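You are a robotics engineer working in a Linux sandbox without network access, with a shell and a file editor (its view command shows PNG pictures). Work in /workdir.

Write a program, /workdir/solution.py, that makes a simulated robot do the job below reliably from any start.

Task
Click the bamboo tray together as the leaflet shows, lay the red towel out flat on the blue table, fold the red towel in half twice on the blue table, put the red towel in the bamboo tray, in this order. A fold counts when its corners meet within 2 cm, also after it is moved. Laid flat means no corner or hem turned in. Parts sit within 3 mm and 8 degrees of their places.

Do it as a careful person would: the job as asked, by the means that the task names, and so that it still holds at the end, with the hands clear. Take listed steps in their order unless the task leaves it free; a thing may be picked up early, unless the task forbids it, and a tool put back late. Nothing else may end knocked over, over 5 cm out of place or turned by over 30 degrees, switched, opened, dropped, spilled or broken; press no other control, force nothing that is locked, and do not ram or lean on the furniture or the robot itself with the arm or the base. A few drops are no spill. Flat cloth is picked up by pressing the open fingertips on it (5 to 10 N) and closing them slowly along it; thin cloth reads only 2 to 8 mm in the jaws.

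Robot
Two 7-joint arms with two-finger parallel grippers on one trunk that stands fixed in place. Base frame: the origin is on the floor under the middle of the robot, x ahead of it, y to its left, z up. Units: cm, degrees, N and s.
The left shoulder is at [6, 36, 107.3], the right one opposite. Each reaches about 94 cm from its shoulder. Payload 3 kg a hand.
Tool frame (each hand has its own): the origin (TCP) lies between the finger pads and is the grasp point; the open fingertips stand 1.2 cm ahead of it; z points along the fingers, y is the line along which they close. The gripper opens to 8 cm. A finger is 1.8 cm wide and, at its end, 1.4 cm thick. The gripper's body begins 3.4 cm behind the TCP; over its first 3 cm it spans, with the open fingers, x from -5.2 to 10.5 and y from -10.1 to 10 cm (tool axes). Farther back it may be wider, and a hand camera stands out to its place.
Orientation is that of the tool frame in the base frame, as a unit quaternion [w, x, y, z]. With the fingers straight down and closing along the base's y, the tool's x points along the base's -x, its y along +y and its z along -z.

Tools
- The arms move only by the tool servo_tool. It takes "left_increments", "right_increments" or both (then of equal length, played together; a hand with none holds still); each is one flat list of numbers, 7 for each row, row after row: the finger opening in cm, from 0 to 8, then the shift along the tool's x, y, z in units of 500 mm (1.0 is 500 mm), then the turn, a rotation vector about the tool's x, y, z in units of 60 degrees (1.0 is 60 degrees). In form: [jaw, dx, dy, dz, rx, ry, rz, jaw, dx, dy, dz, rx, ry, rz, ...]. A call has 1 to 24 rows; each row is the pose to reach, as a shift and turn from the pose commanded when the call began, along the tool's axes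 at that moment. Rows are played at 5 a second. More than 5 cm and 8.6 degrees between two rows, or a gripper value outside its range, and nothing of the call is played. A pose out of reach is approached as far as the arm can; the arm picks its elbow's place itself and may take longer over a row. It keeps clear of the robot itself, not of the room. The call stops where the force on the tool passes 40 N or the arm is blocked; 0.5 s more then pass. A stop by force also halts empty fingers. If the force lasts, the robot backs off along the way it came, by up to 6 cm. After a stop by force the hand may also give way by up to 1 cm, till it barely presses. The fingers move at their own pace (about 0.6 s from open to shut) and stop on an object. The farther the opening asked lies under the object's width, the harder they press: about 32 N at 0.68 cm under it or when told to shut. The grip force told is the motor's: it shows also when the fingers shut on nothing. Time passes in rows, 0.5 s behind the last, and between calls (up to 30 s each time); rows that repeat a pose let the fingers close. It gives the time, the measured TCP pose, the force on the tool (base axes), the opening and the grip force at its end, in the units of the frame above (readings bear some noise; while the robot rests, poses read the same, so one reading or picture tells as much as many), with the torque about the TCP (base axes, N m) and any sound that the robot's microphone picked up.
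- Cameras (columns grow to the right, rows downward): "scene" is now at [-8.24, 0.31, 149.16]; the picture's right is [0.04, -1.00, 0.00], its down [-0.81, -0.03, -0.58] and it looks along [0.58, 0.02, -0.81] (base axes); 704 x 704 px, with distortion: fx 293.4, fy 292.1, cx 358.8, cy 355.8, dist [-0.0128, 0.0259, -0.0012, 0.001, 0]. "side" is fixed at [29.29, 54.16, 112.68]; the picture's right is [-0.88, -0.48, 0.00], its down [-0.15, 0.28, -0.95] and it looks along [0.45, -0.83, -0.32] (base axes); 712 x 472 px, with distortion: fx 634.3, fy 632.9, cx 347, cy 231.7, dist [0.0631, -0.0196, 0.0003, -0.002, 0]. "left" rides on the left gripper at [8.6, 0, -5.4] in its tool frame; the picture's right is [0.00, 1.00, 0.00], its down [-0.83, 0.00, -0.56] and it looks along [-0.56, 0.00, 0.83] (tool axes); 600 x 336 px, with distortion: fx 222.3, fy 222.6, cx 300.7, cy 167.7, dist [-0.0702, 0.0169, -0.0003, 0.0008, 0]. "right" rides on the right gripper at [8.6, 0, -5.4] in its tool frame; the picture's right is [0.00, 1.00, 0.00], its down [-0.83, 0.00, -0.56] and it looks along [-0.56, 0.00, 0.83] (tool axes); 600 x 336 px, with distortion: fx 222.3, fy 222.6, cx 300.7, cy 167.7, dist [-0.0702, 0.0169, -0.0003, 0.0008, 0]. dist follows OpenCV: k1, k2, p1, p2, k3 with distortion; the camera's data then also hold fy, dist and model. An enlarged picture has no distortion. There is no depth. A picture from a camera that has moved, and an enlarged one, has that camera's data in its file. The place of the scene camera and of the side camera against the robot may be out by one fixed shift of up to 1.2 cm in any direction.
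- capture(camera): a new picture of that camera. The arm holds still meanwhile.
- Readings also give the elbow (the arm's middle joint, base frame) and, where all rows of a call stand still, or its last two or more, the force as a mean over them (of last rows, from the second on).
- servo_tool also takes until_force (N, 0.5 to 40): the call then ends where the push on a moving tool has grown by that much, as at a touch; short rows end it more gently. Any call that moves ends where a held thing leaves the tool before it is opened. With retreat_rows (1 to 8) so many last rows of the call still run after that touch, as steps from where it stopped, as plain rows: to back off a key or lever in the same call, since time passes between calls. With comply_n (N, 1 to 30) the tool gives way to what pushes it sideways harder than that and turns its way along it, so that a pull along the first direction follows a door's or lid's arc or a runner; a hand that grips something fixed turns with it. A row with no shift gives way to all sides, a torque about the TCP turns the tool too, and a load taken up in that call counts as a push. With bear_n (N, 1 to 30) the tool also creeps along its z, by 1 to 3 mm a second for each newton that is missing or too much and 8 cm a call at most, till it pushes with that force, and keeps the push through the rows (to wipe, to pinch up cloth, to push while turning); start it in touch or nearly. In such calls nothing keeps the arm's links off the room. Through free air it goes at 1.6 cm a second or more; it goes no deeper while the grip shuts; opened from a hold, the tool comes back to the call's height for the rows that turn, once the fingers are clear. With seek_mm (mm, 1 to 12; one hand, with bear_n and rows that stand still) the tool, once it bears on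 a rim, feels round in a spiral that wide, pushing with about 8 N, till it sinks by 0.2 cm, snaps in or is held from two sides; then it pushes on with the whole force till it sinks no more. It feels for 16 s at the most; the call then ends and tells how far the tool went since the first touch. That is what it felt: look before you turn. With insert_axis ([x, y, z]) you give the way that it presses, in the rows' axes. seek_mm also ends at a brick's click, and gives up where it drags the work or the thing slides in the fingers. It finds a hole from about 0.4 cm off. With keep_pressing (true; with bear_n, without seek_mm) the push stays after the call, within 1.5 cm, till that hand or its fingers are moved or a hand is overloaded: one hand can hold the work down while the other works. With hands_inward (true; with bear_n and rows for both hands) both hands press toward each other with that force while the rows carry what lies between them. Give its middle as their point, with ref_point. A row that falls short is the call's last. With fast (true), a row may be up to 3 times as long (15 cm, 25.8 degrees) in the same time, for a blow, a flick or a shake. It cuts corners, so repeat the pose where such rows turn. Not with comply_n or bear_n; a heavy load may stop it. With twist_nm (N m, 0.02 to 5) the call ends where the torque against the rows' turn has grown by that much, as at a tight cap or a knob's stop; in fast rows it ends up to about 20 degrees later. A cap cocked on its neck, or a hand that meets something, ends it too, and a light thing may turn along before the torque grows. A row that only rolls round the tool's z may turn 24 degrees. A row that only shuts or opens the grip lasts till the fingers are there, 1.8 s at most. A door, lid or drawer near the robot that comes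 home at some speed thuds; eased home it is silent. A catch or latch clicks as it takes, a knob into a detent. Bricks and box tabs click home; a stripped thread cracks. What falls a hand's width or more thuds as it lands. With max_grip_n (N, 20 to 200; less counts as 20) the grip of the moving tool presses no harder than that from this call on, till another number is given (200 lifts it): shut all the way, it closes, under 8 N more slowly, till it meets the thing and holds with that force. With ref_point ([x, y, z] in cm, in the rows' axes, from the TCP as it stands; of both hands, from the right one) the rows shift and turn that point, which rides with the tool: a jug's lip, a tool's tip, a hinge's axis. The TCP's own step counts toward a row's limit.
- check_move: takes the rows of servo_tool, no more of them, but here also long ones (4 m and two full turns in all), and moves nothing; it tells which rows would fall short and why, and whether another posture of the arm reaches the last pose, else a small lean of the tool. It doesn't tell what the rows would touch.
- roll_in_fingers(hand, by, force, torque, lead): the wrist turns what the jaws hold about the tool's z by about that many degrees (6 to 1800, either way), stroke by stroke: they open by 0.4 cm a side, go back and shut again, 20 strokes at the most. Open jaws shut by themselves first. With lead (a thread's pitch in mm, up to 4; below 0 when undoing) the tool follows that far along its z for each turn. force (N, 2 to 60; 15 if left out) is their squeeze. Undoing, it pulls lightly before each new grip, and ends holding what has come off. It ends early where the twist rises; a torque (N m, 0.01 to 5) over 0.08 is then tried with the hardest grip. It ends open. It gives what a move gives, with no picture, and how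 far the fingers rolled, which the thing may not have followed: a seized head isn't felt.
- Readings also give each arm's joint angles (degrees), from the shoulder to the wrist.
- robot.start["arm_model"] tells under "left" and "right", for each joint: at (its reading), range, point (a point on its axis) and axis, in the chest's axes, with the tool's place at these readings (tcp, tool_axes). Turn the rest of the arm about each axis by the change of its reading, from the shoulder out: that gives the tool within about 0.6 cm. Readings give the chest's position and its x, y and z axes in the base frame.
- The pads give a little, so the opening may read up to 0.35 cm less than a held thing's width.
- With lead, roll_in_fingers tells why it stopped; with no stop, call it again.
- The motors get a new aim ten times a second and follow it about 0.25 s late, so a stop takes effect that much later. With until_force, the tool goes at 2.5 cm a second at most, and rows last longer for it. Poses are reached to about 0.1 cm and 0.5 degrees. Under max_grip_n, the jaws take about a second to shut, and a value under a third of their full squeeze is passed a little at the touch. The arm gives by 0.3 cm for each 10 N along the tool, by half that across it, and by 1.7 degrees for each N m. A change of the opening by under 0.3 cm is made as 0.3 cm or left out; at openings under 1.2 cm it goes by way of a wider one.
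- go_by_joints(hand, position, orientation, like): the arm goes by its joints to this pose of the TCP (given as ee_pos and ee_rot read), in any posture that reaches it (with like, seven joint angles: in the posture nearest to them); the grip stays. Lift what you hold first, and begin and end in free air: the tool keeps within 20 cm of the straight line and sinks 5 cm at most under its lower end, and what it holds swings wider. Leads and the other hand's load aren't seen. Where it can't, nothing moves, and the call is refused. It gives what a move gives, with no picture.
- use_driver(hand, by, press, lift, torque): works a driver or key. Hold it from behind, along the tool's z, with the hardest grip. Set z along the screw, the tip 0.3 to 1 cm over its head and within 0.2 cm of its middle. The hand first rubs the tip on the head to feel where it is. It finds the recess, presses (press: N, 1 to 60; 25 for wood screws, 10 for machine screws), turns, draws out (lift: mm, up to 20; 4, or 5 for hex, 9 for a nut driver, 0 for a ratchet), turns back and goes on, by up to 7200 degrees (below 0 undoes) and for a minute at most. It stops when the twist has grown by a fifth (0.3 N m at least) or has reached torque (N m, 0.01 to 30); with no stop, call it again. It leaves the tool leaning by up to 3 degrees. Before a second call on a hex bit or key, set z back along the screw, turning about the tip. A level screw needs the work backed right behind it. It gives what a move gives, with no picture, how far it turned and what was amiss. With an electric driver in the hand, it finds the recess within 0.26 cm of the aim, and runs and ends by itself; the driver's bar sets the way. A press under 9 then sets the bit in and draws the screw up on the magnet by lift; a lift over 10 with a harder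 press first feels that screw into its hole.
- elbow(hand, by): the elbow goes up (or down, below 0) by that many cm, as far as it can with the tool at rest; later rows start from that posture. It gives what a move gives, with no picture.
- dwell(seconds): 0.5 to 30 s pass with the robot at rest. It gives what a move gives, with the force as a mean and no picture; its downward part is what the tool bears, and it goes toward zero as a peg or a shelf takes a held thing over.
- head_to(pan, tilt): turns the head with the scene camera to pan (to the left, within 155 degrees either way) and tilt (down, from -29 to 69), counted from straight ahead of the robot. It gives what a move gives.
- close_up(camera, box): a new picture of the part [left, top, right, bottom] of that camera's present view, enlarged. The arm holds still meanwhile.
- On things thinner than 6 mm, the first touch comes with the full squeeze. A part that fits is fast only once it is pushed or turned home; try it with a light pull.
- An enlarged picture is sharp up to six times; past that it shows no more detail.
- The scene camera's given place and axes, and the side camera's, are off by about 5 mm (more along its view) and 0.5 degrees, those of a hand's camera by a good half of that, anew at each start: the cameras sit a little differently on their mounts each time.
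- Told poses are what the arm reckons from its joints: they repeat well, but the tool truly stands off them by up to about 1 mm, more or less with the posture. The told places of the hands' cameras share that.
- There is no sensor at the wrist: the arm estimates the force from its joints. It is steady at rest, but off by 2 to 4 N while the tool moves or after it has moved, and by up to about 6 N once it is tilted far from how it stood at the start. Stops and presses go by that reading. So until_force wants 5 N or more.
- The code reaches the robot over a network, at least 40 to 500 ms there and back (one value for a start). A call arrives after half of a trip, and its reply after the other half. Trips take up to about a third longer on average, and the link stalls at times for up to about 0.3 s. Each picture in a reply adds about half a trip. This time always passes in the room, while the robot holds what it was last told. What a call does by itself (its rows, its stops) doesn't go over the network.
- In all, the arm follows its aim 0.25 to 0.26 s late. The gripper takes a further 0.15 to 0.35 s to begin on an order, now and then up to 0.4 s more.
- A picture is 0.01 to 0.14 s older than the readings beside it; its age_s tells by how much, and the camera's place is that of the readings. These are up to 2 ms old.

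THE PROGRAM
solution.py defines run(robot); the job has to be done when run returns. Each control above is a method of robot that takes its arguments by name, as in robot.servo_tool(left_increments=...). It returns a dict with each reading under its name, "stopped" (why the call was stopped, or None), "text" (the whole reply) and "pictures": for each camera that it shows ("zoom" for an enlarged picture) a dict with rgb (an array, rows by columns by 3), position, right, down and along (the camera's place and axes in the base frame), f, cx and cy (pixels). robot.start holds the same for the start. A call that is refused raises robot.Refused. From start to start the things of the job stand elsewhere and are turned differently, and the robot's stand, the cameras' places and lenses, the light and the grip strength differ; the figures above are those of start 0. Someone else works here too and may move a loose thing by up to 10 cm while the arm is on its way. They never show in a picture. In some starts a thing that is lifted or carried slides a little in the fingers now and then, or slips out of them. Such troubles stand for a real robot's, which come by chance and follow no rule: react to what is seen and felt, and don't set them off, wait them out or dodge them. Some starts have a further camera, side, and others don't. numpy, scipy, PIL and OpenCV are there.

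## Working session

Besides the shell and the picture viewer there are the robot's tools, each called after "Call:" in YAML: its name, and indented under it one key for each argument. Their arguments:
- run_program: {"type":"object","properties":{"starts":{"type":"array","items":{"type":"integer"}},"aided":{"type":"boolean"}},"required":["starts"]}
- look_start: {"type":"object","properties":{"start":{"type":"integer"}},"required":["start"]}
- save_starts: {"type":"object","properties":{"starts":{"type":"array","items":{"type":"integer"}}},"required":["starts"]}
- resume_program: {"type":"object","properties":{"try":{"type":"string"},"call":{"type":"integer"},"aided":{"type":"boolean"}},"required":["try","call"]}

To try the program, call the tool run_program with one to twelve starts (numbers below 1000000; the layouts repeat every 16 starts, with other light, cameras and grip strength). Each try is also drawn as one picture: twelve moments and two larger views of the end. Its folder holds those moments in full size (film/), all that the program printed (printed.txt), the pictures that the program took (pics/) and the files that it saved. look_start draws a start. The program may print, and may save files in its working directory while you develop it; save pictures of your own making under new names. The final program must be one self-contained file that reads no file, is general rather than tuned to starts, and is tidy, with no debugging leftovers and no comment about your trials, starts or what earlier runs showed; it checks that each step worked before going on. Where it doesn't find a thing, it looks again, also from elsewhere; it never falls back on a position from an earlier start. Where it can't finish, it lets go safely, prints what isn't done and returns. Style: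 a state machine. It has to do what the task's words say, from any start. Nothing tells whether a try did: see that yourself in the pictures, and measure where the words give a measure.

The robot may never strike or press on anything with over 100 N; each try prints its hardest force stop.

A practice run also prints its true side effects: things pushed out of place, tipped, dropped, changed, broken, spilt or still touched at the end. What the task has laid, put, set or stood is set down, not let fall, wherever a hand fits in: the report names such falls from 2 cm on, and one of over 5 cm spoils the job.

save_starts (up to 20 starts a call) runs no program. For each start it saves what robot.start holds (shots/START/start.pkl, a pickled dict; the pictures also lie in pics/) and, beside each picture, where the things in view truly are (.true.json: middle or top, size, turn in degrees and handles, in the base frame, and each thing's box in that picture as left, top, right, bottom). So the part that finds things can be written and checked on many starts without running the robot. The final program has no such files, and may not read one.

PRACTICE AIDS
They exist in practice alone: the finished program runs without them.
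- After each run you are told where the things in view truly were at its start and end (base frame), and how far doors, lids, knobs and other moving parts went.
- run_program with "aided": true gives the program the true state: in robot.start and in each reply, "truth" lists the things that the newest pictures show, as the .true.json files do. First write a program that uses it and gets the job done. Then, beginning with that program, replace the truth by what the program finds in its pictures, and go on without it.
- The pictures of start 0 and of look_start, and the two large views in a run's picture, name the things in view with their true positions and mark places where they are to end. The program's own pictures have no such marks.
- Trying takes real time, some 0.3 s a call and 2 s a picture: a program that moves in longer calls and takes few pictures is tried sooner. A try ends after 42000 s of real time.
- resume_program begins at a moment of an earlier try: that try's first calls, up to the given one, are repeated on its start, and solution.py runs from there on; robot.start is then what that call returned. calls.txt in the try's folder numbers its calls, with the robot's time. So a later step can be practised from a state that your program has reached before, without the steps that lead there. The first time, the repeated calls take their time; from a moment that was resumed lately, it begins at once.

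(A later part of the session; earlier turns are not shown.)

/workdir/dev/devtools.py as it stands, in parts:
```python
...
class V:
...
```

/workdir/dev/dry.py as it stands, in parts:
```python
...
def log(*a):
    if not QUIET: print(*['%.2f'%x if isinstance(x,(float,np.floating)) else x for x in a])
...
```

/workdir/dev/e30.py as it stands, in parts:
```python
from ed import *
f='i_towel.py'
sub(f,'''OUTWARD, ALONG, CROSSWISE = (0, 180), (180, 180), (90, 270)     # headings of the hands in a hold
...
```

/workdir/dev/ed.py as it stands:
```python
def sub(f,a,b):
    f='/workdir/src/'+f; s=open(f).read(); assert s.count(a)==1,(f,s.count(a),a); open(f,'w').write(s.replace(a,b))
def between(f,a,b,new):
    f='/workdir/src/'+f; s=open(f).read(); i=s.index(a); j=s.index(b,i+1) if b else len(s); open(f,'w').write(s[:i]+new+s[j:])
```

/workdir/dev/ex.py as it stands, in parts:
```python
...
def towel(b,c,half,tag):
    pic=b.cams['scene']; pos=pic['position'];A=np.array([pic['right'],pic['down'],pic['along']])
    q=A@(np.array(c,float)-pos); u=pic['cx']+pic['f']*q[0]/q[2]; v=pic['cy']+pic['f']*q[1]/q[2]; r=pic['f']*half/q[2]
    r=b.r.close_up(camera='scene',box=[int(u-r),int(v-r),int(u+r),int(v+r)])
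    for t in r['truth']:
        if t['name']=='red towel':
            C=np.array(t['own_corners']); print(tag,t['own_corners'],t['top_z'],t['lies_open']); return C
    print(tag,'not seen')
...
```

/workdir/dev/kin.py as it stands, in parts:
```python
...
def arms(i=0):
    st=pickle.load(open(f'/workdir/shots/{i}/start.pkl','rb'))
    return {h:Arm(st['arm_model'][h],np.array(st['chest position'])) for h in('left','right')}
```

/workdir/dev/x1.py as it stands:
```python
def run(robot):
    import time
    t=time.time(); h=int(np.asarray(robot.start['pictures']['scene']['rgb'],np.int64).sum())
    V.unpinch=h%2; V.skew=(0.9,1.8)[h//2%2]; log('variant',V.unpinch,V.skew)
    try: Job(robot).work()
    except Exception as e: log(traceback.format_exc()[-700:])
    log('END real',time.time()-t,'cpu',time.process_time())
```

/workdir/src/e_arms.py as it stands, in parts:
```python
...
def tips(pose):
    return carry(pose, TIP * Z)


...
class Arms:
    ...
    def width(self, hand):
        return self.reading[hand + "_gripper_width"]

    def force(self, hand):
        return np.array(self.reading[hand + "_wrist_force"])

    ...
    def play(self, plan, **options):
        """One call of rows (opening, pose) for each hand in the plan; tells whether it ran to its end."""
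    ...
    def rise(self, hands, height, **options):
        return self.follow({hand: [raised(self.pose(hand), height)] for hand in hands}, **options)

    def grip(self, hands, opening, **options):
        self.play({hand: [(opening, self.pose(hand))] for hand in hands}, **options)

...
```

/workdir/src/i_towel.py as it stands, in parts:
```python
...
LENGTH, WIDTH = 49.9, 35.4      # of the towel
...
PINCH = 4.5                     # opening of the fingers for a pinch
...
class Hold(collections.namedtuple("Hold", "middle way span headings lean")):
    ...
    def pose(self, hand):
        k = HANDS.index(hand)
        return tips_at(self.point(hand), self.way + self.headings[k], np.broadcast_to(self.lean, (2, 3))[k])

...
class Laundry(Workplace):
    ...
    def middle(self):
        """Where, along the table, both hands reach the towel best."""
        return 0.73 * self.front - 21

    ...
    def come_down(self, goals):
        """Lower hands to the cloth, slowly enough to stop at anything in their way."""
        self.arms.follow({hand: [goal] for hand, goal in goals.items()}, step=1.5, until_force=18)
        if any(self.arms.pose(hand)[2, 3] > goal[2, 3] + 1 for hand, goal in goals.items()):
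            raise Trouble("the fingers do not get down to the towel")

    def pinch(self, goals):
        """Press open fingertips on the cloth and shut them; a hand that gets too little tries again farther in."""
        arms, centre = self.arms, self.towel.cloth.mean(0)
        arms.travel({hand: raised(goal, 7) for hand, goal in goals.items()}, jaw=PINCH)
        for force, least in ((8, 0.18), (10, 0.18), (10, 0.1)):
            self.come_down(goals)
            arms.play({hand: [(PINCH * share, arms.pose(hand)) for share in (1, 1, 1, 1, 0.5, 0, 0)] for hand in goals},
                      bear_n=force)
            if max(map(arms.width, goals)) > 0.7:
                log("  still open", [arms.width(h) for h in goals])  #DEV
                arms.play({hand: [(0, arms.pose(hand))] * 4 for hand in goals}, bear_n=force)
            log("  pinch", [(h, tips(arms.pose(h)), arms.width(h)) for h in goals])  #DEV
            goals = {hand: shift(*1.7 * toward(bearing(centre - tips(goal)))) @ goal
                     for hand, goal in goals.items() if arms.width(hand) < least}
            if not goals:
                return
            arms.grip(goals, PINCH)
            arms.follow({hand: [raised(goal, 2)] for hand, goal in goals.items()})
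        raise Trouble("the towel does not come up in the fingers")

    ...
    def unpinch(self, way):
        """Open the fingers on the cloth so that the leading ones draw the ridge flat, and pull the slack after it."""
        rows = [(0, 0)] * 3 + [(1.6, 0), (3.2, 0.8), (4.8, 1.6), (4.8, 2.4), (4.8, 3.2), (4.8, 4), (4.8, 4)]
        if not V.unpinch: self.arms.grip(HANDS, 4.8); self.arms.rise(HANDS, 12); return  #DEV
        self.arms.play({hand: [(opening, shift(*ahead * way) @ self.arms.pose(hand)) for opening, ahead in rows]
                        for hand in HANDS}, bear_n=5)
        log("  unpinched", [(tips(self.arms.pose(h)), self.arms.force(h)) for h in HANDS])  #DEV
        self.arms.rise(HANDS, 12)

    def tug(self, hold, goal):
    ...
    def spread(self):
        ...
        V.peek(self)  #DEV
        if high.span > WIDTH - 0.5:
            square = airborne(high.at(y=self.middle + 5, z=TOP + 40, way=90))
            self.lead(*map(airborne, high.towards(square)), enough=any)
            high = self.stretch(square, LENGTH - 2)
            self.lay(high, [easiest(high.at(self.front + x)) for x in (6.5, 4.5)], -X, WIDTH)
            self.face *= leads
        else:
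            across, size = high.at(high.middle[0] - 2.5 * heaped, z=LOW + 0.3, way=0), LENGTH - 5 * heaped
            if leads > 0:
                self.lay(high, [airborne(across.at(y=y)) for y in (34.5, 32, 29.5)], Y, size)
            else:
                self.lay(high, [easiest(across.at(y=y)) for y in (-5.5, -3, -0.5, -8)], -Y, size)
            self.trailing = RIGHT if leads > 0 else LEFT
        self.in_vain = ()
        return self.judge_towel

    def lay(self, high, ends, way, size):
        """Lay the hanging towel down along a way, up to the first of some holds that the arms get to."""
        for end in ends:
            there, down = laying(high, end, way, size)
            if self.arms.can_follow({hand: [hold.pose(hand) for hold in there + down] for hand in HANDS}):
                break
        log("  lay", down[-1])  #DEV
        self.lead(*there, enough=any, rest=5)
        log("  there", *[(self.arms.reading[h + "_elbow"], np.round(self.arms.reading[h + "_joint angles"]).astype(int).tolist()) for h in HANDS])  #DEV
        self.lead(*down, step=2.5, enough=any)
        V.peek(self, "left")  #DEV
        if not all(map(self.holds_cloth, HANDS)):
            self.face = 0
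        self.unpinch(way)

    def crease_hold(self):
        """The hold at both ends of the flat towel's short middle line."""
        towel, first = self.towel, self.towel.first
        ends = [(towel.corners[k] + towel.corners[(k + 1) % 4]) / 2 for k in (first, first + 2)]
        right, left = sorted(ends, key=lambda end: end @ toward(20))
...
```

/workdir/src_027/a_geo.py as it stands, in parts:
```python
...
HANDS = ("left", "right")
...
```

```bash
cd /workdir/dev; cat > e31.py <<'E'
from ed import *
f='i_towel.py'
between(f,'        for force, least in ((8','            log("  pinch"','''        for least in (0.18, 0.18, 0.1):
            self.come_down(goals)
            arms.play({hand: [(opening, arms.pose(hand)) for opening in [PINCH] * 4 + [PINCH / 2] + [0] * 5]
                       for hand in goals}, bear_n=12)
            if max(map(arms.width, goals)) > 0.38:
                log("  still open", [arms.width(h) for h in goals])  #DEV
                arms.play({hand: [(0, arms.pose(hand))] * 5 for hand in goals}, bear_n=6)
''')
sub(f,'''        if not V.unpinch: self.arms.grip(HANDS, 4.8); self.arms.rise(HANDS, 12); return  #DEV
''','')
sub(f,'''        log("  unpinched", [(tips(self.arms.pose(h)), self.arms.force(h)) for h in HANDS])  #DEV
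        self.arms.rise(HANDS, 12)
''','''        log("  unpinched", [(tips(self.arms.pose(h)), self.arms.force(h)) for h in HANDS])  #DEV
''')
sub(f,'''        if not all(map(self.holds_cloth, HANDS)):
            self.face = 0
        self.unpinch(way)
''','''        if not all(map(self.holds_cloth, HANDS)):
            self.face = 0
        if self.towel.area > 0.6 * LENGTH * WIDTH and max(map(self.arms.width, HANDS)) < 0.33 and V.unpinch:
            self.unpinch(way)
        else:
            self.arms.grip(HANDS, PINCH)
        self.arms.rise(HANDS, 12)
''')
sub(f,'high.middle[0] - 2.5 * heaped','high.middle[0] - 1.8 * heaped')
E
python3 e31.py; sed -i 's/V.unpinch=h%2;/V.unpinch=int(h%3>0);/' x1.py; python3 dry.py q | grep -c "==" ; python3 build.py x1.py
```

```text
49
```

Call:
run_program:
  starts: [276,278,279,280,281,282,283,285,287,273,274,275]
  aided: true

```text
start 276: the program ran to its end; ended at 698 s after 302 calls; force stops 1, the hardest at 92 N; side effects: none; picture: runs/030_start276/film.png
truly, at the start (base frame, cm): bamboo tray middle [60.2, -40.1, 75.7], turned 30.0 degrees; back board middle [67.3, -5.2, 76.6], turned -83.0 degrees; name block middle [72.2, -3.0, 76.1], turned -103.0 degrees; black side rail middle [46.3, -0.1, 74.8], turned -93.0 degrees; black side rail middle [57.2, -9.5, 74.8], turned 180.0 degrees; red towel middle [59.0, 20.1, 75.9], its own corners [[49.6, 30.2, 76.2], [51.1, 10.4, 74.1], [70.0, 12.7, 74.5], [70.1, 26.8, 74.1]], 23% lying open; blue table top [71.5, 0.0, 74.0], turned -90.0 degrees; bamboo tray top [60.2, -40.1, 74.6], turned 30.0 degrees
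truly, at the end (base frame, cm): bamboo tray middle [50.0, -47.0, 75.7], turned 1.0 degrees; back board middle [49.8, -31.6, 77.2], turned -179.0 degrees; name block middle [50.3, -62.4, 76.7], turned -178.0 degrees; black side rail middle [38.3, -47.2, 78.2], turned -179.0 degrees; black side rail middle [61.7, -46.8, 78.2], turned 1.0 degrees; red towel middle [49.4, 6.9, 74.3], its own corners [[42.0, 31.2, 76.3], [66.7, 30.7, 74.1], [63.7, -18.5, 74.1], [45.0, -12.9, 74.2]], 83% lying open; blue table top [71.5, 0.0, 74.0], turned -90.0 degrees; bamboo tray top [50.0, -47.0, 74.6], turned 1.0 degrees
spread: the hands do not get through with the towel

start 278: the program ran to its end; ended at 793 s after 382 calls; force stops 2, the hardest at 62 N; side effects: red towel is still touched; picture: runs/030_start278/film.png
truly, at the start (base frame, cm): bamboo tray middle [71.5, -47.8, 75.7], turned 87.0 degrees; back board middle [75.6, -14.5, 76.6], turned -64.0 degrees; name block middle [59.4, -23.1, 76.1], turned -168.0 degrees; black side rail middle [68.0, 1.6, 74.8], turned -95.0 degrees; black side rail middle [59.7, -13.1, 74.8], turned 65.0 degrees; red towel middle [64.0, 15.1, 75.9], its own corners [[54.6, 25.2, 76.2], [56.1, 5.4, 74.1], [75.0, 7.8, 74.5], [75.1, 21.8, 74.1]], 23% lying open; blue table top [76.5, -5.0, 74.0], turned -90.0 degrees; bamboo tray top [71.5, -47.8, 74.6], turned 87.0 degrees; leaflet middle [92.9, 1.9, 87.3], turned -83.0 degrees
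truly, at the end (base frame, cm): bamboo tray middle [54.8, -47.2, 75.7], turned 1.0 degrees; back board middle [54.4, -31.8, 77.2], turned -179.0 degrees; name block middle [55.2, -62.6, 76.7], turned -178.0 degrees; black side rail middle [43.1, -47.5, 78.2], turned 1.0 degrees; black side rail middle [66.5, -46.9, 78.2], turned -179.0 degrees; red towel middle [58.7, 11.2, 75.8], its own corners [[77.1, 33.9, 74.9], [45.0, 31.1, 74.1], [44.5, -7.5, 79.7], [70.0, -4.0, 79.0]], 80% lying open; blue table top [76.5, -5.0, 74.0], turned -90.0 degrees; bamboo tray top [54.8, -47.2, 74.6], turned 1.0 degrees; leaflet middle [92.9, 1.9, 87.3], turned -83.0 degrees
pick: what the hand held has slipped out of it
stand_up: what the hand held has slipped out of it
align: what the hand held has slipped out of it
align: what the hand held has slipped out of it
spread: the hands do not get through with the towel
spread: the hands do not get through with the towel

start 279: the program ran to its end; ended at 694 s after 337 calls; force stops 3, the hardest at 64 N; side effects: none; picture: runs/030_start279/film.png
truly, at the start (base frame, cm): bamboo tray middle [56.5, -39.9, 75.7], turned 6.0 degrees; back board middle [71.9, -5.4, 76.6], turned -70.0 degrees; name block middle [62.8, -3.0, 76.1], turned 10.0 degrees; black side rail middle [57.9, -12.3, 74.8], turned -43.0 degrees; black side rail middle [48.9, 0.1, 74.8], turned -88.0 degrees; red towel middle [59.0, 15.1, 75.9], its own corners [[49.6, 25.2, 76.2], [51.1, 5.4, 74.1], [70.0, 7.7, 74.5], [70.1, 21.8, 74.1]], 23% lying open; blue table top [71.5, -5.0, 74.0], turned -90.0 degrees; bamboo tray top [56.5, -39.9, 74.6], turned 6.0 degrees
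truly, at the end (base frame, cm): bamboo tray middle [50.1, -51.0, 75.7], turned 1.0 degrees; back board middle [50.0, -35.6, 77.2], turned -179.0 degrees; name block middle [50.3, -66.4, 76.7], turned 1.0 degrees; black side rail middle [61.8, -50.9, 78.2], turned 1.0 degrees; black side rail middle [38.4, -51.1, 78.2], turned -179.0 degrees; red towel middle [58.2, 19.6, 74.4], its own corners [[38.9, 39.2, 74.2], [71.8, 34.6, 76.9], [77.8, -0.7, 74.7], [44.1, -5.7, 74.1]], 83% lying open; blue table top [71.5, -5.0, 74.0], turned -90.0 degrees; bamboo tray top [50.1, -51.0, 74.6], turned 1.0 degrees
spread: the hands do not get through with the towel
spread: the hands do not get through with the towel
spread: the hands do not get through with the towel

start 280: the program ran to its end; ended at 757 s after 364 calls; force stops 1, the hardest at 42 N; side effects: none; picture: runs/030_start280/film.png
truly, at the start (base frame, cm): bamboo tray middle [63.9, -47.9, 75.7], turned -11.0 degrees; back board middle [70.4, -18.9, 76.6], turned -84.0 degrees; name block middle [79.3, -24.4, 76.1], turned 34.0 degrees; black side rail middle [43.3, -19.7, 74.8], turned 38.0 degrees; black side rail middle [61.4, -16.2, 74.8], turned 142.0 degrees; red towel middle [60.0, 10.6, 74.1], its own corners [[48.7, -18.4, 74.1], [82.8, -10.1, 74.1], [71.3, 38.5, 74.1], [36.8, 30.2, 74.1]], 100% lying open; blue table top [71.5, -15.0, 74.0], turned -90.0 degrees; bamboo tray top [63.9, -47.9, 74.6], turned -11.0 degrees
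truly, at the end (base frame, cm): bamboo tray middle [50.0, -51.2, 75.7], turned 0.0 degrees; back board middle [50.0, -35.7, 77.2], turned 0.0 degrees; name block middle [50.1, -66.6, 76.7], turned 1.0 degrees; black side rail middle [38.3, -51.2, 78.2], turned 0.0 degrees; black side rail middle [61.7, -51.1, 78.2], turned 0.0 degrees; red towel middle [53.6, 10.9, 74.2], its own corners [[70.9, 36.4, 74.1], [36.9, 34.0, 75.3], [36.5, -11.0, 74.1], [71.0, -13.2, 74.1]], 97% lying open; blue table top [71.5, -15.0, 74.0], turned -90.0 degrees; bamboo tray top [50.0, -51.2, 74.6], turned 0.0 degrees; leaflet middle [95.4, -20.0, 87.3], turned -90.0 degrees
align: what the hand held has slipped out of it
stand_up: the left hand has missed the rail
spread: the fingers do not get down to the towel
spread: the fingers do not get down to the towel
spread: the hands do not get through with the towel
spread: the towel does not come up in the fingers

start 281: the program ran to its end; ended at 251 s after 151 calls; force stops 0; side effects: none; picture: runs/030_start281/film.png
truly, at the start (base frame, cm): bamboo tray middle [68.0, -25.5, 75.7], turned -90.0 degrees; back board middle [76.1, 1.4, 76.6], turned -78.0 degrees; name block middle [71.3, -9.1, 76.1], turned -176.0 degrees; black side rail middle [64.1, 10.3, 74.8], turned 99.0 degrees; black side rail middle [51.6, -5.8, 75.7], turned -83.0 degrees; red towel middle [64.0, 25.0, 75.9], its own corners [[54.7, 35.1, 76.2], [56.1, 15.4, 74.1], [75.0, 17.7, 74.5], [75.1, 31.8, 74.1]], 23% lying open; blue table top [76.5, 5.0, 74.0], turned -90.0 degrees; bamboo tray top [68.0, -25.5, 74.6], turned -90.0 degrees
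truly, at the end (base frame, cm): bamboo tray middle [62.1, -27.4, 75.7], turned -90.0 degrees; back board middle [78.1, 1.9, 74.6], turned -92.0 degrees; name block middle [71.3, -9.1, 76.1], turned -176.0 degrees; black side rail middle [64.1, 10.3, 74.8], turned 99.0 degrees; black side rail middle [51.6, -5.8, 75.7], turned -83.0 degrees; red towel middle [64.0, 25.0, 75.9], its own corners [[54.7, 35.1, 76.2], [56.1, 15.4, 74.1], [75.0, 17.7, 74.5], [75.1, 31.8, 74.1]], 23% lying open; blue table top [76.5, 5.0, 74.0], turned -90.0 degrees; bamboo tray top [62.1, -27.4, 74.6], turned -90.0 degrees
pick: what the hand held has slipped out of it
shove: the right arm finds no posture: it found no way there; nothing moved
shove: the right arm finds no posture: it found no way there; nothing moved
shove: the right arm finds no posture: it found no way there; nothing moved
shove: the right arm finds no posture: it found no way there; nothing moved
shove: the right arm finds no posture: it found no way there; nothing moved
shove: the right arm finds no posture: it found no way there; nothing moved
shove: the right arm finds no posture: it found no way there; nothing moved
shove: the right arm finds no posture: it found no way there; nothing moved
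Not done: click in the board, click in the block, click in the rail, click in the rail, lay the towel flat, fold it, fold it again, put it in the tray.

start 282: the program ran to its end; ended at 817 s after 391 calls; force stops 0; side effects: none; picture: runs/030_start282/film.png
truly, at the start (base frame, cm): bamboo tray middle [61.8, -47.8, 75.7], turned 172.0 degrees; back board middle [72.8, -8.7, 76.6], turned -81.0 degrees; name block middle [80.6, -15.3, 76.1], turned 27.0 degrees; black side rail middle [53.4, -20.7, 74.8], turned -115.0 degrees; black side rail middle [58.3, -5.4, 74.8], turned 95.0 degrees; red towel middle [64.0, 10.1, 75.9], its own corners [[54.6, 20.2, 76.2], [56.1, 0.4, 74.1], [75.0, 2.7, 74.5], [75.1, 16.8, 74.1]], 23% lying open; blue table top [76.5, -10.0, 74.0], turned -90.0 degrees; bamboo tray top [61.8, -47.8, 74.6], turned 172.0 degrees
truly, at the end (base frame, cm): bamboo tray middle [54.9, -47.5, 75.7], turned -180.0 degrees; back board middle [54.9, -62.9, 77.2], turned -179.0 degrees; name block middle [54.9, -32.1, 76.7], turned -179.0 degrees; black side rail middle [43.2, -47.5, 78.2], turned 180.0 degrees; black side rail middle [66.6, -47.4, 78.2], turned 0.0 degrees; red towel middle [56.3, 23.1, 74.5], its own corners [[56.7, 5.4, 74.7], [58.0, 33.9, 74.4], [74.4, 40.7, 74.1], [75.9, 7.8, 74.3]], 63% lying open; blue table top [76.5, -10.0, 74.0], turned -90.0 degrees; bamboo tray top [54.9, -47.5, 74.6], turned -180.0 degrees
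align: what the hand held has slipped out of it
pick: what the hand held has slipped out of it
insert: the block has not gone down into its slot
pick: the fingers do not get down round the rail
spread: the hands do not get through with the towel
spread: the hands do not get through with the towel
spread: the hands do not get through with the towel

start 283: the program ran to its end; ended at 420 s after 235 calls; force stops 0; side effects: red towel on the floor; picture: runs/030_start283/film.png
truly, at the start (base frame, cm): bamboo tray middle [62.7, -31.3, 75.7], turned 179.0 degrees; back board middle [76.5, 0.2, 76.6], turned -80.0 degrees; name block middle [84.3, -12.3, 76.1], turned 156.0 degrees; black side rail middle [63.3, -7.7, 74.8], turned -103.0 degrees; black side rail middle [58.7, 2.6, 74.8], turned -69.0 degrees; red towel middle [64.0, 20.1, 75.9], its own corners [[54.6, 30.2, 76.2], [56.1, 10.4, 74.1], [75.0, 12.7, 74.5], [75.1, 26.8, 74.1]], 23% lying open; blue table top [76.5, 0.0, 74.0], turned -90.0 degrees; bamboo tray top [62.7, -31.3, 74.6], turned 179.0 degrees
truly, at the end (base frame, cm): bamboo tray middle [54.8, -47.0, 75.7], turned 179.0 degrees; back board middle [54.6, -62.4, 77.2], turned 180.0 degrees; name block middle [55.0, -31.6, 76.7], turned 179.0 degrees; black side rail middle [43.1, -46.9, 78.2], turned 179.0 degrees; black side rail middle [66.5, -47.1, 78.2], turned 179.0 degrees; red towel middle [37.8, -1.1, 2.2], its own corners [[42.3, -2.1, 0.1], [43.0, -17.1, 0.1], [27.1, -2.7, 3.0], [45.6, 11.9, 0.1]], 20% lying open; blue table top [76.5, 0.0, 74.0], turned -90.0 degrees; bamboo tray top [54.8, -47.0, 74.6], turned 179.0 degrees
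judge_towel: the towel is not in sight
judge_towel: the towel is not in sight
judge_towel: the towel is not in sight
judge_towel: the towel is not in sight
judge_towel: the towel is not in sight
judge_towel: the towel is not in sight
judge_towel: the towel is not in sight
judge_towel: the towel is not in sight
judge_towel: the towel is not in sight
Not done: lay the towel flat, fold it, fold it again, put it in the tray.

start 285: the program ran to its end; ended at 523 s after 270 calls; force stops 0; side effects: none; picture: runs/030_start285/film.png
truly, at the start (base frame, cm): bamboo tray middle [68.3, -33.5, 75.7], turned -17.0 degrees; back board middle [77.5, -0.6, 76.6], turned -86.0 degrees; name block middle [74.1, 3.6, 76.1], turned 92.0 degrees; black side rail middle [56.3, 10.6, 74.8], turned -84.0 degrees; black side rail middle [56.9, -6.3, 74.8], turned -111.0 degrees; red towel middle [64.0, 25.1, 75.9], its own corners [[54.6, 35.2, 76.2], [56.1, 15.4, 74.1], [75.0, 17.8, 74.5], [75.1, 31.8, 74.1]], 23% lying open; blue table top [76.5, 5.0, 74.0], turned -90.0 degrees; bamboo tray top [68.3, -33.5, 74.6], turned -17.0 degrees
truly, at the end (base frame, cm): bamboo tray middle [54.9, -41.8, 75.7], turned 1.0 degrees; back board middle [54.7, -26.4, 77.2], turned 1.0 degrees; name block middle [55.1, -57.2, 76.7], turned 1.0 degrees; black side rail middle [43.2, -42.0, 78.2], turned -179.0 degrees; black side rail middle [66.6, -41.7, 78.2], turned -179.0 degrees; red towel middle [64.7, 8.8, 74.8], its own corners [[48.8, 22.6, 74.1], [78.1, 22.3, 75.3], [72.0, -13.3, 74.1], [53.5, -13.3, 74.1]], 52% lying open; blue table top [76.5, 5.0, 74.0], turned -90.0 degrees; bamboo tray top [54.9, -41.8, 74.6], turned 1.0 degrees
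spread: the hands do not get through with the towel
spread: the hands do not get through with the towel
recover: a hand was stopped on its way: stopped in row 9 (right hand): the arm was blocked; the commanded pose is now the measured one
recover: a hand was stopped on its way: stopped in row 3 (right hand): the arm was blocked (forearm on something outside); the commanded pose is now the measured one
recover: a hand was stopped on its way: stopped in row 3 (right hand): the arm was blocked (forearm on something outside); the commanded pose is now the measured one
recover: a hand was stopped on its way: stopped in row 3 (right hand): the arm was blocked (forearm on something outside); the commanded pose is now the measured one
recover: a hand was stopped on its way: stopped in row 3 (right hand): the arm was blocked; the commanded pose is now the measured one
recover: a hand was stopped on its way: stopped in row 2 (right hand): the arm was blocked (forearm on something outside); the commanded pose is now the measured one
recover: a hand was stopped on its way: stopped in row 2 (right hand): the arm was blocked (forearm on something outside); the commanded pose is now the measured one
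recover: a hand was stopped on its way: stopped in row 3 (right hand): the arm was blocked; the commanded pose is now the measured one
Not done: lay the towel flat, fold it, fold it again, put it in the tray.
The hands could not be taken clear: a hand was stopped on its way: stopped in row 3 (right hand): the arm was blocked; the commanded pose is now the measured one

start 287: the program ran to its end; ended at 372 s after 203 calls; force stops 0; side effects: tt rail1 on the floor; picture: runs/030_start287/film.png
truly, at the start (base frame, cm): bamboo tray middle [67.3, -50.4, 75.7], turned -105.0 degrees; back board middle [76.5, -15.4, 76.6], turned -115.0 degrees; name block middle [62.4, -28.2, 76.1], turned 123.0 degrees; black side rail middle [52.8, -10.1, 74.8], turned 79.0 degrees; black side rail middle [48.9, -25.7, 74.8], turned 131.0 degrees; red towel middle [64.0, 5.1, 75.9], its own corners [[54.6, 15.2, 76.2], [56.1, -4.6, 74.1], [75.0, -2.3, 74.5], [75.1, 11.8, 74.1]], 23% lying open; blue table top [76.5, -15.0, 74.0], turned -90.0 degrees; bamboo tray top [67.3, -50.4, 74.6], turned -105.0 degrees
truly, at the end (base frame, cm): bamboo tray middle [60.9, -49.2, 75.7], turned -105.0 degrees; back board middle [75.8, -53.3, 77.2], turned -105.0 degrees; name block middle [46.1, -45.2, 76.7], turned -106.0 degrees; black side rail middle [57.8, -60.5, 78.2], turned -105.0 degrees; black side rail middle [46.2, -24.6, 0.8], turned -97.0 degrees; red towel middle [63.7, 29.9, 75.3], its own corners [[42.7, 28.8, 74.1], [58.2, 9.3, 74.1], [80.5, 19.3, 74.1], [77.3, 35.9, 74.1]], 50% lying open; blue table top [76.5, -15.0, 74.0], turned -90.0 degrees; bamboo tray top [60.9, -49.2, 74.6], turned -105.0 degrees
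stand_up: what the hand held has slipped out of it
draw_towel_aside: the rail is not in sight
draw_towel_aside: the rail is not in sight
draw_towel_aside: the rail is not in sight
draw_towel_aside: the rail is not in sight
draw_towel_aside: the rail is not in sight
draw_towel_aside: the rail is not in sight
Not done: click in the rail, lay the towel flat, fold it, fold it again, put it in the tray.

start 273: the program ran to its end; ended at 685 s after 318 calls; force stops 4, the hardest at 66 N; side effects: none; picture: runs/030_start273/film.png
truly, at the start (base frame, cm): bamboo tray middle [58.2, -40.5, 75.7], turned 73.0 degrees; back board middle [66.3, -9.3, 76.7], turned -92.0 degrees; name block middle [56.6, -13.0, 76.1], turned -89.0 degrees; black side rail middle [74.2, -6.9, 74.8], turned 10.0 degrees; black side rail middle [40.4, -14.1, 75.7], turned -119.0 degrees; red towel middle [53.7, 18.4, 74.1], its own corners [[31.8, -3.6, 74.1], [66.9, -8.9, 74.1], [75.3, 39.5, 74.1], [40.2, 45.7, 74.1]], 100% lying open; blue table top [66.5, -5.0, 74.0], turned -90.0 degrees; bamboo tray top [58.2, -40.5, 74.6], turned 73.0 degrees; leaflet middle [90.4, -10.6, 87.3], turned -88.0 degrees
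truly, at the end (base frame, cm): bamboo tray middle [50.0, -51.7, 75.7], turned 2.0 degrees; back board middle [49.5, -36.4, 77.2], turned -179.0 degrees; name block middle [50.5, -67.1, 76.7], turned -178.0 degrees; black side rail middle [38.3, -52.1, 78.2], turned -178.0 degrees; black side rail middle [61.7, -51.4, 78.2], turned -178.0 degrees; red towel middle [51.6, 11.7, 74.3], its own corners [[71.4, 33.9, 74.1], [37.0, 37.7, 74.1], [32.2, -8.3, 74.7], [64.3, -8.8, 75.9]], 91% lying open; blue table top [66.5, -5.0, 74.0], turned -90.0 degrees; bamboo tray top [50.0, -51.7, 74.6], turned 2.0 degrees; leaflet middle [90.4, -10.6, 87.3], turned -88.0 degrees
fold: the hands do not get through with the towel

start 274: the program ran to its end; ended at 657 s after 316 calls; force stops 0; side effects: none; picture: runs/030_start274/film.png
truly, at the start (base frame, cm): bamboo tray middle [66.9, -37.5, 75.7], turned 35.0 degrees; back board middle [64.8, -7.1, 76.6], turned -109.0 degrees; name block middle [71.9, -3.6, 76.2], turned -118.0 degrees; black side rail middle [50.4, -4.5, 74.8], turned 86.0 degrees; black side rail middle [49.9, -11.4, 74.8], turned 86.0 degrees; red towel middle [63.8, 24.8, 74.1], its own corners [[45.8, -0.7, 74.1], [81.2, -0.6, 74.1], [81.4, 49.2, 74.1], [45.9, 49.3, 74.1]], 100% lying open; blue table top [76.5, 0.0, 74.0], turned -90.0 degrees; bamboo tray top [66.9, -37.5, 74.6], turned 35.0 degrees; leaflet middle [100.6, -0.8, 87.3], turned -90.0 degrees
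truly, at the end (base frame, cm): bamboo tray middle [55.0, -46.9, 75.7], turned 1.0 degrees; back board middle [54.9, -31.5, 77.2], turned -180.0 degrees; name block middle [55.2, -62.3, 76.7], turned -179.0 degrees; black side rail middle [66.7, -46.8, 78.2], turned 1.0 degrees; black side rail middle [43.3, -47.1, 78.2], turned 0.0 degrees; red towel middle [54.7, 19.1, 74.6], its own corners [[49.8, 3.2, 74.1], [63.8, -5.3, 76.3], [73.3, 39.3, 74.1], [44.4, 38.0, 74.1]], 67% lying open; blue table top [76.5, 0.0, 74.0], turned -90.0 degrees
fold: the hands do not get through with the towel
spread: what the hand held has slipped out of it
spread: the hands do not get through with the towel
spread: the hands do not get through with the towel

start 275: the program ran to its end; ended at 791 s after 341 calls; force stops 0; side effects: none; picture: runs/030_start275/film.png
truly, at the start (base frame, cm): bamboo tray middle [64.5, -40.5, 75.7], turned 79.0 degrees; back board middle [78.5, -9.9, 76.6], turned -61.0 degrees; name block middle [50.6, -4.5, 76.2], turned -173.0 degrees; black side rail middle [58.4, -17.8, 74.8], turned -100.0 degrees; red towel middle [64.2, 21.8, 74.2], its own corners [[52.9, -6.9, 74.1], [86.9, 1.2, 74.4], [75.5, 49.8, 74.1], [41.0, 41.4, 74.1]], 100% lying open; blue table top [76.5, -5.0, 74.0], turned -90.0 degrees; bamboo tray top [64.5, -40.5, 74.6], turned 79.0 degrees; leaflet middle [94.9, -18.5, 87.3], turned -90.0 degrees
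truly, at the end (base frame, cm): bamboo tray middle [55.0, -47.2, 75.7], turned 2.0 degrees; back board middle [54.6, -31.8, 77.2], turned -179.0 degrees; name block middle [55.5, -62.6, 76.7], turned -178.0 degrees; black side rail middle [66.7, -46.8, 78.2], turned 1.0 degrees; black side rail middle [43.3, -47.5, 78.2], turned 2.0 degrees; red towel middle [58.5, 8.6, 74.3], its own corners [[38.7, 31.8, 73.6], [73.5, 34.6, 74.1], [70.8, -10.3, 74.1], [45.4, -15.9, 74.3]], 90% lying open; blue table top [76.5, -5.0, 74.0], turned -90.0 degrees; bamboo tray top [55.0, -47.2, 74.6], turned 2.0 degrees; leaflet middle [94.9, -18.5, 87.3], turned -90.0 degrees
spread: the hands do not get through with the towel
spread: the hands do not get through with the towel
```

```bash
cd /workdir/dev; python3 sumc.py 030 | cut -c1-300; python3 f2.py 030
```

```text
##### 273 L1 0 1.80 asm 0
 255.2 slips 0 troubles 0
  <34:1.03 50 36 49 35> 
  FOLD p0.26/0.26 TROUBLE the hands do not get through with the towel 
  RECOVER CLEAR_TABLE <37:0.23 11 34 11 35> g2.1 
  SPREAD O(48,3 w166 s30) p0.74/0.37 span 31.4 <42:0.61 35 31 26 37> 
  SPREAD O(53,13 w18 s25) p0.22/0.22 span 28.4 <46:0.92 46 37 42 35> 
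  SPREAD O(50,-4 w2 s31) p0.37/0.3 span 32.1 <50:0.86 47 37 37 34> 
  SPREAD O(49,-5 w6 s30) p0.3/0.33 span 32.2 <54:0.80 45 37 31 35> 
  SPREAD O(49,-5 w5 s31) p0.22/0.26 span 33.9 <58:0.73 41 38 30 35> 
  SPREAD O(39,9 w71 s35) p0.3/0.3 span 36.4 span 38.0 <62:0.92 42 32 46 34> 
  SPREAD O(48,25 w5 s27) p0.26/0.22 span 28.8 <66:0.95 46 34 44 37> 
  SPREAD O(48,-4 w2 s28) p0.3/0.3 span 29.3 CAPPED END 4527
##### 274 L2 0 1.80 asm 0
 249.3 slips 0 troubles 0
  <34:1.03 50 36 50 35> 
  FOLD p0.29/0.29 TROUBLE the hands do not get through with the towel 
  RECOVER CLEAR_TABLE <37:0.25 14 36 9 34> g1.1 
  SPREAD O(60,11 w6 s33) TROUBLE what the hand held has slipped out of it 
  RECOVER CLEAR_TABLE <40:0.25 14 36 9 33> g1.5 
  SPREAD O(45,14 w83 s11) p0.25/0.34 TROUBLE the hands do not get through with the towel 
  RECOVER CLEAR_TABLE <44:0.19 18 14 21 17> 
  SPREAD O(68,12 w95 s17) p1.12/0.29 span 36.4 span 43.2 <49:0.63 42 22 48 22> 
  SPREAD O(62,12 w87 s42) p0.29/0.34 span 36.4 span 43.9 <53:0.83 49 29 43 29> 
  SPREAD O(59,-5 w7 s23) p0.29/0.3 span 29.1 TROUBLE the hands do not get through with the towel 
  RECOVER CLEAR_TABLE <57:0.62 36 33 25 31> 
  SPREAD O(48,25 w81 s30) p0.25/0.11 p0.17 p0.25 span 36.4 span 37.7 <61:0.71 44 25 41 30> 
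  SPREAD O(59,31 w5 s23) p0.29/0.42 span 25.0 CAPPED END 4579
##### 275 L3 1 1.80 asm 0
 383.8 slips 0 troubles 0
  <48:0.94 49 35 44 36> 
  SPREAD O(69,17 w11 s28) p0.22/0.21 TROUBLE the hands do not get through with the towel 
  RECOVER CLEAR_TABLE <51:0.33 17 33 15 34> 
  SPREAD O(44,9 w95 s14) p0.63/0.48 span 15.0 TROUBLE the hands do not get through with the towel 
  RECOVER CLEAR_TABLE <56:0.36 31 19 31 17> g3.1 
  SPREAD O(66,18 w93 s28) p0.5/0.49 span 30.0 <61:0.71 37 34 31 35> 
  SPREAD O(75,9 w83 s25) p0.22/0.43 span 26.2 <65:0.64 31 30 32 35> 
  SPREAD O(57,19 w2 s29) p0.22/0.49 span 32.0 <69:0.68 30 39 32 35> 
  SPREAD O(45,25 w84 s23) p0.99/0.38 span 24.9 <73:0.76 42 30 39 33> 
  SPREAD O(64,-0 w6 s24) p0.27/0.22 span 24.4 CAPPED END 5029
##### 276 L4 1 0.90 asm 0
 295.6 slips 0 troubles 0
  <34:0.23 20 20 17 16> 
  SPREAD O(52,20 w85 s16) p0.62/0.3 span 29.0 <39:0.71 37 34 30 34> 
  SPREAD O(57,9 w17 s28) p0.27/0.41 span 28.3 <43:0.98 49 34 48 35> DRAG <44:0.99 48 34 49 35> SMOOTH <45:0.98 49 33 49 34> SMOOTH <46:0.99 49 34 49 34> 
  FOLD p0.46/0.27 <48:0.93 45 35 44 34> SMOOTH <49:0.93 45 35 44 34> SMOOTH <50:0.99 47 35 49 35> 
  SPREAD O(57,32 w1 s29) p0.27/0.51 span 29.2 TROUBLE the hands do not get through with the towel 
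  RECOVER CLEAR_TABLE <54:0.52 26 33 23 36> 
  SPREAD O(41,-2 w94 s19) p0.22/0.41 span 30.1 <58:0.77 31 44 33 37> 
  SPREAD O(56,11 w1 s35) p0.59/0.22 span 36.3 span 39.2 <62:0.82 49 26 49 28> 
  SPREAD CAPPED END 4293
##### 278 L6 1 0.90 asm 0
 388.1 slips 4 troubles 4
  <48:0.23 19 20 17 16> 
  SPREAD O(57,15 w86 s16) p0.39/0.39 gave [0.0, 0.36] span 36.4 span 35.9 <53:0.39 19 26 26 31> g5.8 
  SPREAD O(59,2 w10 s23) p0.27/0.54 span 25.2 <58:0.74 35 29 38 35> 
  SPREAD O(67,18 w86 s32) p0.48/0.27 span 33.1 <62:0.88 35 42 34 45> 
  SPREAD O(44,3 w93 s29) p0.24/0.03 p0.21 span 28.2 <66:0.88 40 34 43 34> 
  SPREAD O(56,2 w174 s28) p0.21/0.24 span 28.3 TROUBLE the hands do not get through with the towel 
  RECOVER CLEAR_TABLE <70:0.61 30 36 30 34> 
  SPREAD O(49,-2 w90 s24) p0.36/0.24 span 36.4 span 42.6 <74:0.78 47 30 48 26> 
  SPREAD O(57,-3 w9 s23) p0.18/0.3 span 25.8 TROUBLE the hands do not get through with the towel 
  RECOVER CAPPED END 4990
##### 279 L7 0 1.80 asm 0
 252.0 slips 0 troubles 0
  <34:0.23 20 20 17 16> 
  SPREAD O(52,15 w86 s16) p0.39/0.34 span 29.1 <39:0.70 36 35 30 33> 
  SPREAD O(58,10 w18 s28) p0.21/0.29 span 29.5 <43:0.94 46 35 44 35> SMOOTH <44:0.98 47 34 49 35> SMOOTH <45:0.99 48 34 49 35> SMOOTH <46:0.99 48 34 49 35> SMOOTH <47:0.99 48 34 49 35> 
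  SPREAD O(56,35 w1 s29) p0.31/0.31 span 29.0 TROUBLE the hands do not get through with the towel 
  RECOVER CLEAR_TABLE <51:0.50 22 34 24 34> 
  SPREAD O(68,3 w96 s18) p0.34/0.34 TROUBLE the hands do not get through with the towel 
  RECOVER CLEAR_TABLE <54:0.24 29 12 28 15> g5.1 
  SPREAD O(62,8 w106 s27) p0.31/0.0 p0.0 p0.23 span 34.2 TROUBLE the hands do not get through with the towel 
  RECOVER CLEAR_TABLE <59:0.74 35 41 26 42> 
  SPREAD O(40,11 w90 s29) p0.23/0.0 p0.0 p0.23 span 29.4 <63:0.64 28 27 44 37> 
  SPREAD O(49,7 w153 s20) p0.26/0.29 span 25.7 CAPPED END 4900
##### 280 L8 1 1.80 asm 0
 345.5 slips 1 troubles 2
  <42:0.38 33 9 31 35> 
  SPREAD O(54,-5 w20 s29) p0.29/0.21 span 35.0 <47:0.71 29 27 48 35> 
  SPREAD O(45,6 w135 s16) TROUBLE the fingers do not get down to the towel 
  RECOVER CLEAR_TABLE <49:0.71 29 27 48 35> 
  SPREAD O(45,6 w135 s16) TROUBLE the fingers do not get down to the towel 
  RECOVER CLEAR_TABLE <51:0.71 29 27 48 35> 
  SPREAD O(54,35 w2 s29) p0.29/0.36 span 31.7 <55:0.61 28 26 45 36> 
  SPREAD O(44,9 w133 s15) p0.0/0.0 p0.22/0.27 span 14.9 TROUBLE the hands do not get through with the towel 
  RECOVER CLEAR_TABLE <59:0.39 23 19 28 31> 
  SPREAD O(58,17 w15 s29) p0.0/0.0 p0.0/0.31 p0.0 TROUBLE the towel does not come up in the fingers 
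  RECOVER CLEAR_TABLE <62:0.39 23 19 29 30> 
  SPREAD O(49,5 w119 s20) p0.0/0.3 p0.18 span 36.3 span 45.6 <67:0.96 48 32 49 33> DRAG <68:0.99 47 34 49 35> 
  SPREAD O(55,-9 w2 s27) p0.29/0.33 span 28.6 CAPPED END 5313
##### 281 L9 1 1.80 asm pu 31.82 slips 1 troubles 9
  
##### 282 L10 1 1.80 asm 0
 414.8 slips 2 troubles 4
  <48:0.24 20 21 17 16> 
  SPREAD O(57,10 w86 s16) p0.53/0.55 gave [0.0, 0.35] span 36.4 span 35.8 <53:0.32 31 11 19 34> 
  SPREAD O(71,-4 w90 s23) p0.6/0.47 span 28.0 <58:0.48 22 26 37 20> g3.2 
  SPREAD O(49,18 w54 s13) p0.35/0.28 span 13.8 TROUBLE the hands do not get through with the towel 
  RECOVER CLEAR_TABLE <62:0.35 23 24 26 25> 
  SPREAD O(66,2 w95 s20) p0.6/0.45 span 33.6 TROUBLE the hands do not get through with the towel 
  RECOVER CLEAR_TABLE <67:0.80 32 36 34 44> 
  SPREAD O(76,12 w81 s28) p0.45/0.78 span 29.2 TROUBLE the hands do not get through with the towel 
  RECOVER CLEAR_TABLE <71:0.57 23 36 30 31> 
  SPREAD O(67,18 w100 s24) p0.38/0.23 span 25.4 <75:0.58 32 30 30 31> 
  SPREAD O(59,19 w1 s24) p0.3/0.53 span 27.2 <79:0.62 30 34 32 32> 
  SPREAD CAPPED END 5112
##### 283 L11 0 1.80 asm 0
 265.3 slips 0 troubles 0
  <34:0.24 20 18 14 21> 
  SPREAD O(57,20 w86 s16) p0.41/0.68 span 30.1 <39:0.67 36 35 27 35> 
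  SPREAD O(64,9 w20 s28) p0.65/0.24 gave [0.0, 0.24] span 28.3 TROUBLE the towel is not in sight 
  RECOVER CLEAR_TABLE TROUBLE the towel is not in sight 
  RECOVER CLEAR_TABLE TROUBLE the towel is not in sight 
  RECOVER CLEAR_TABLE TROUBLE the towel is not in sight 
  RECOVER CLEAR_TABLE TROUBLE the towel is not in sight 
  RECOVER CLEAR_TABLE TROUBLE the towel is not in sight 
  RECOVER CLEAR_TABLE TROUBLE the towel is not in sight 
  RECOVER CLEAR_TABLE TROUBLE the towel is not in sight 
  RECOVER CLEAR_TABLE TROUBLE the towel is not in sight 
  RECOVER CLEAR_TABLE END 2171
##### 285 L13 1 1.80 asm 0
 288.3 slips 0 troubles 0
  <36:0.24 20 21 17 16> 
  SPREAD O(57,26 w86 s16) p0.38/0.34 TROUBLE the hands do not get through with the towel 
  RECOVER CLEAR_TABLE <40:0.22 18 13 23 17> 
  SPREAD O(67,12 w78 s20) p0.5/0.26 span 36.2 span 37.2 <45:0.62 35 25 33 36> 
  SPREAD O(48,11 w92 s29) p0.38/0.77 span 32.7 <49:0.71 30 31 43 38> 
  SPREAD O(53,8 w153 s20) p0.19/0.29 span 21.3 TROUBLE the hands do not get through with the towel 
  RECOVER TROUBLE a hand was stopped on its way: stopped in row 9 (right hand):  
  RECOVER TROUBLE a hand was stopped on its way: stopped in row 3 (right hand):  
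  RECOVER TROUBLE a hand was stopped on its way: stopped in row 3 (right hand):  
  RECOVER TROUBLE a hand was stopped on its way: stopped in row 3 (right hand):  
  RECOVER TROUBLE a hand was stopped on its way: stopped in row 3 (right hand):  
  RECOVER TROUBLE a hand was stopped on its way: stopped in row 2 (right hand):  
  RECOVER TROUBLE a hand was stopped on its way: stopped in row 2 (right hand):  
  RECOVER TROUBLE a hand was stopped on its way: stopped in row 3 (right hand):  
  RECOVER END 2899
##### 287 L15 1 0.90 asm pu 44.88 slips 1 troubles 7
  
```

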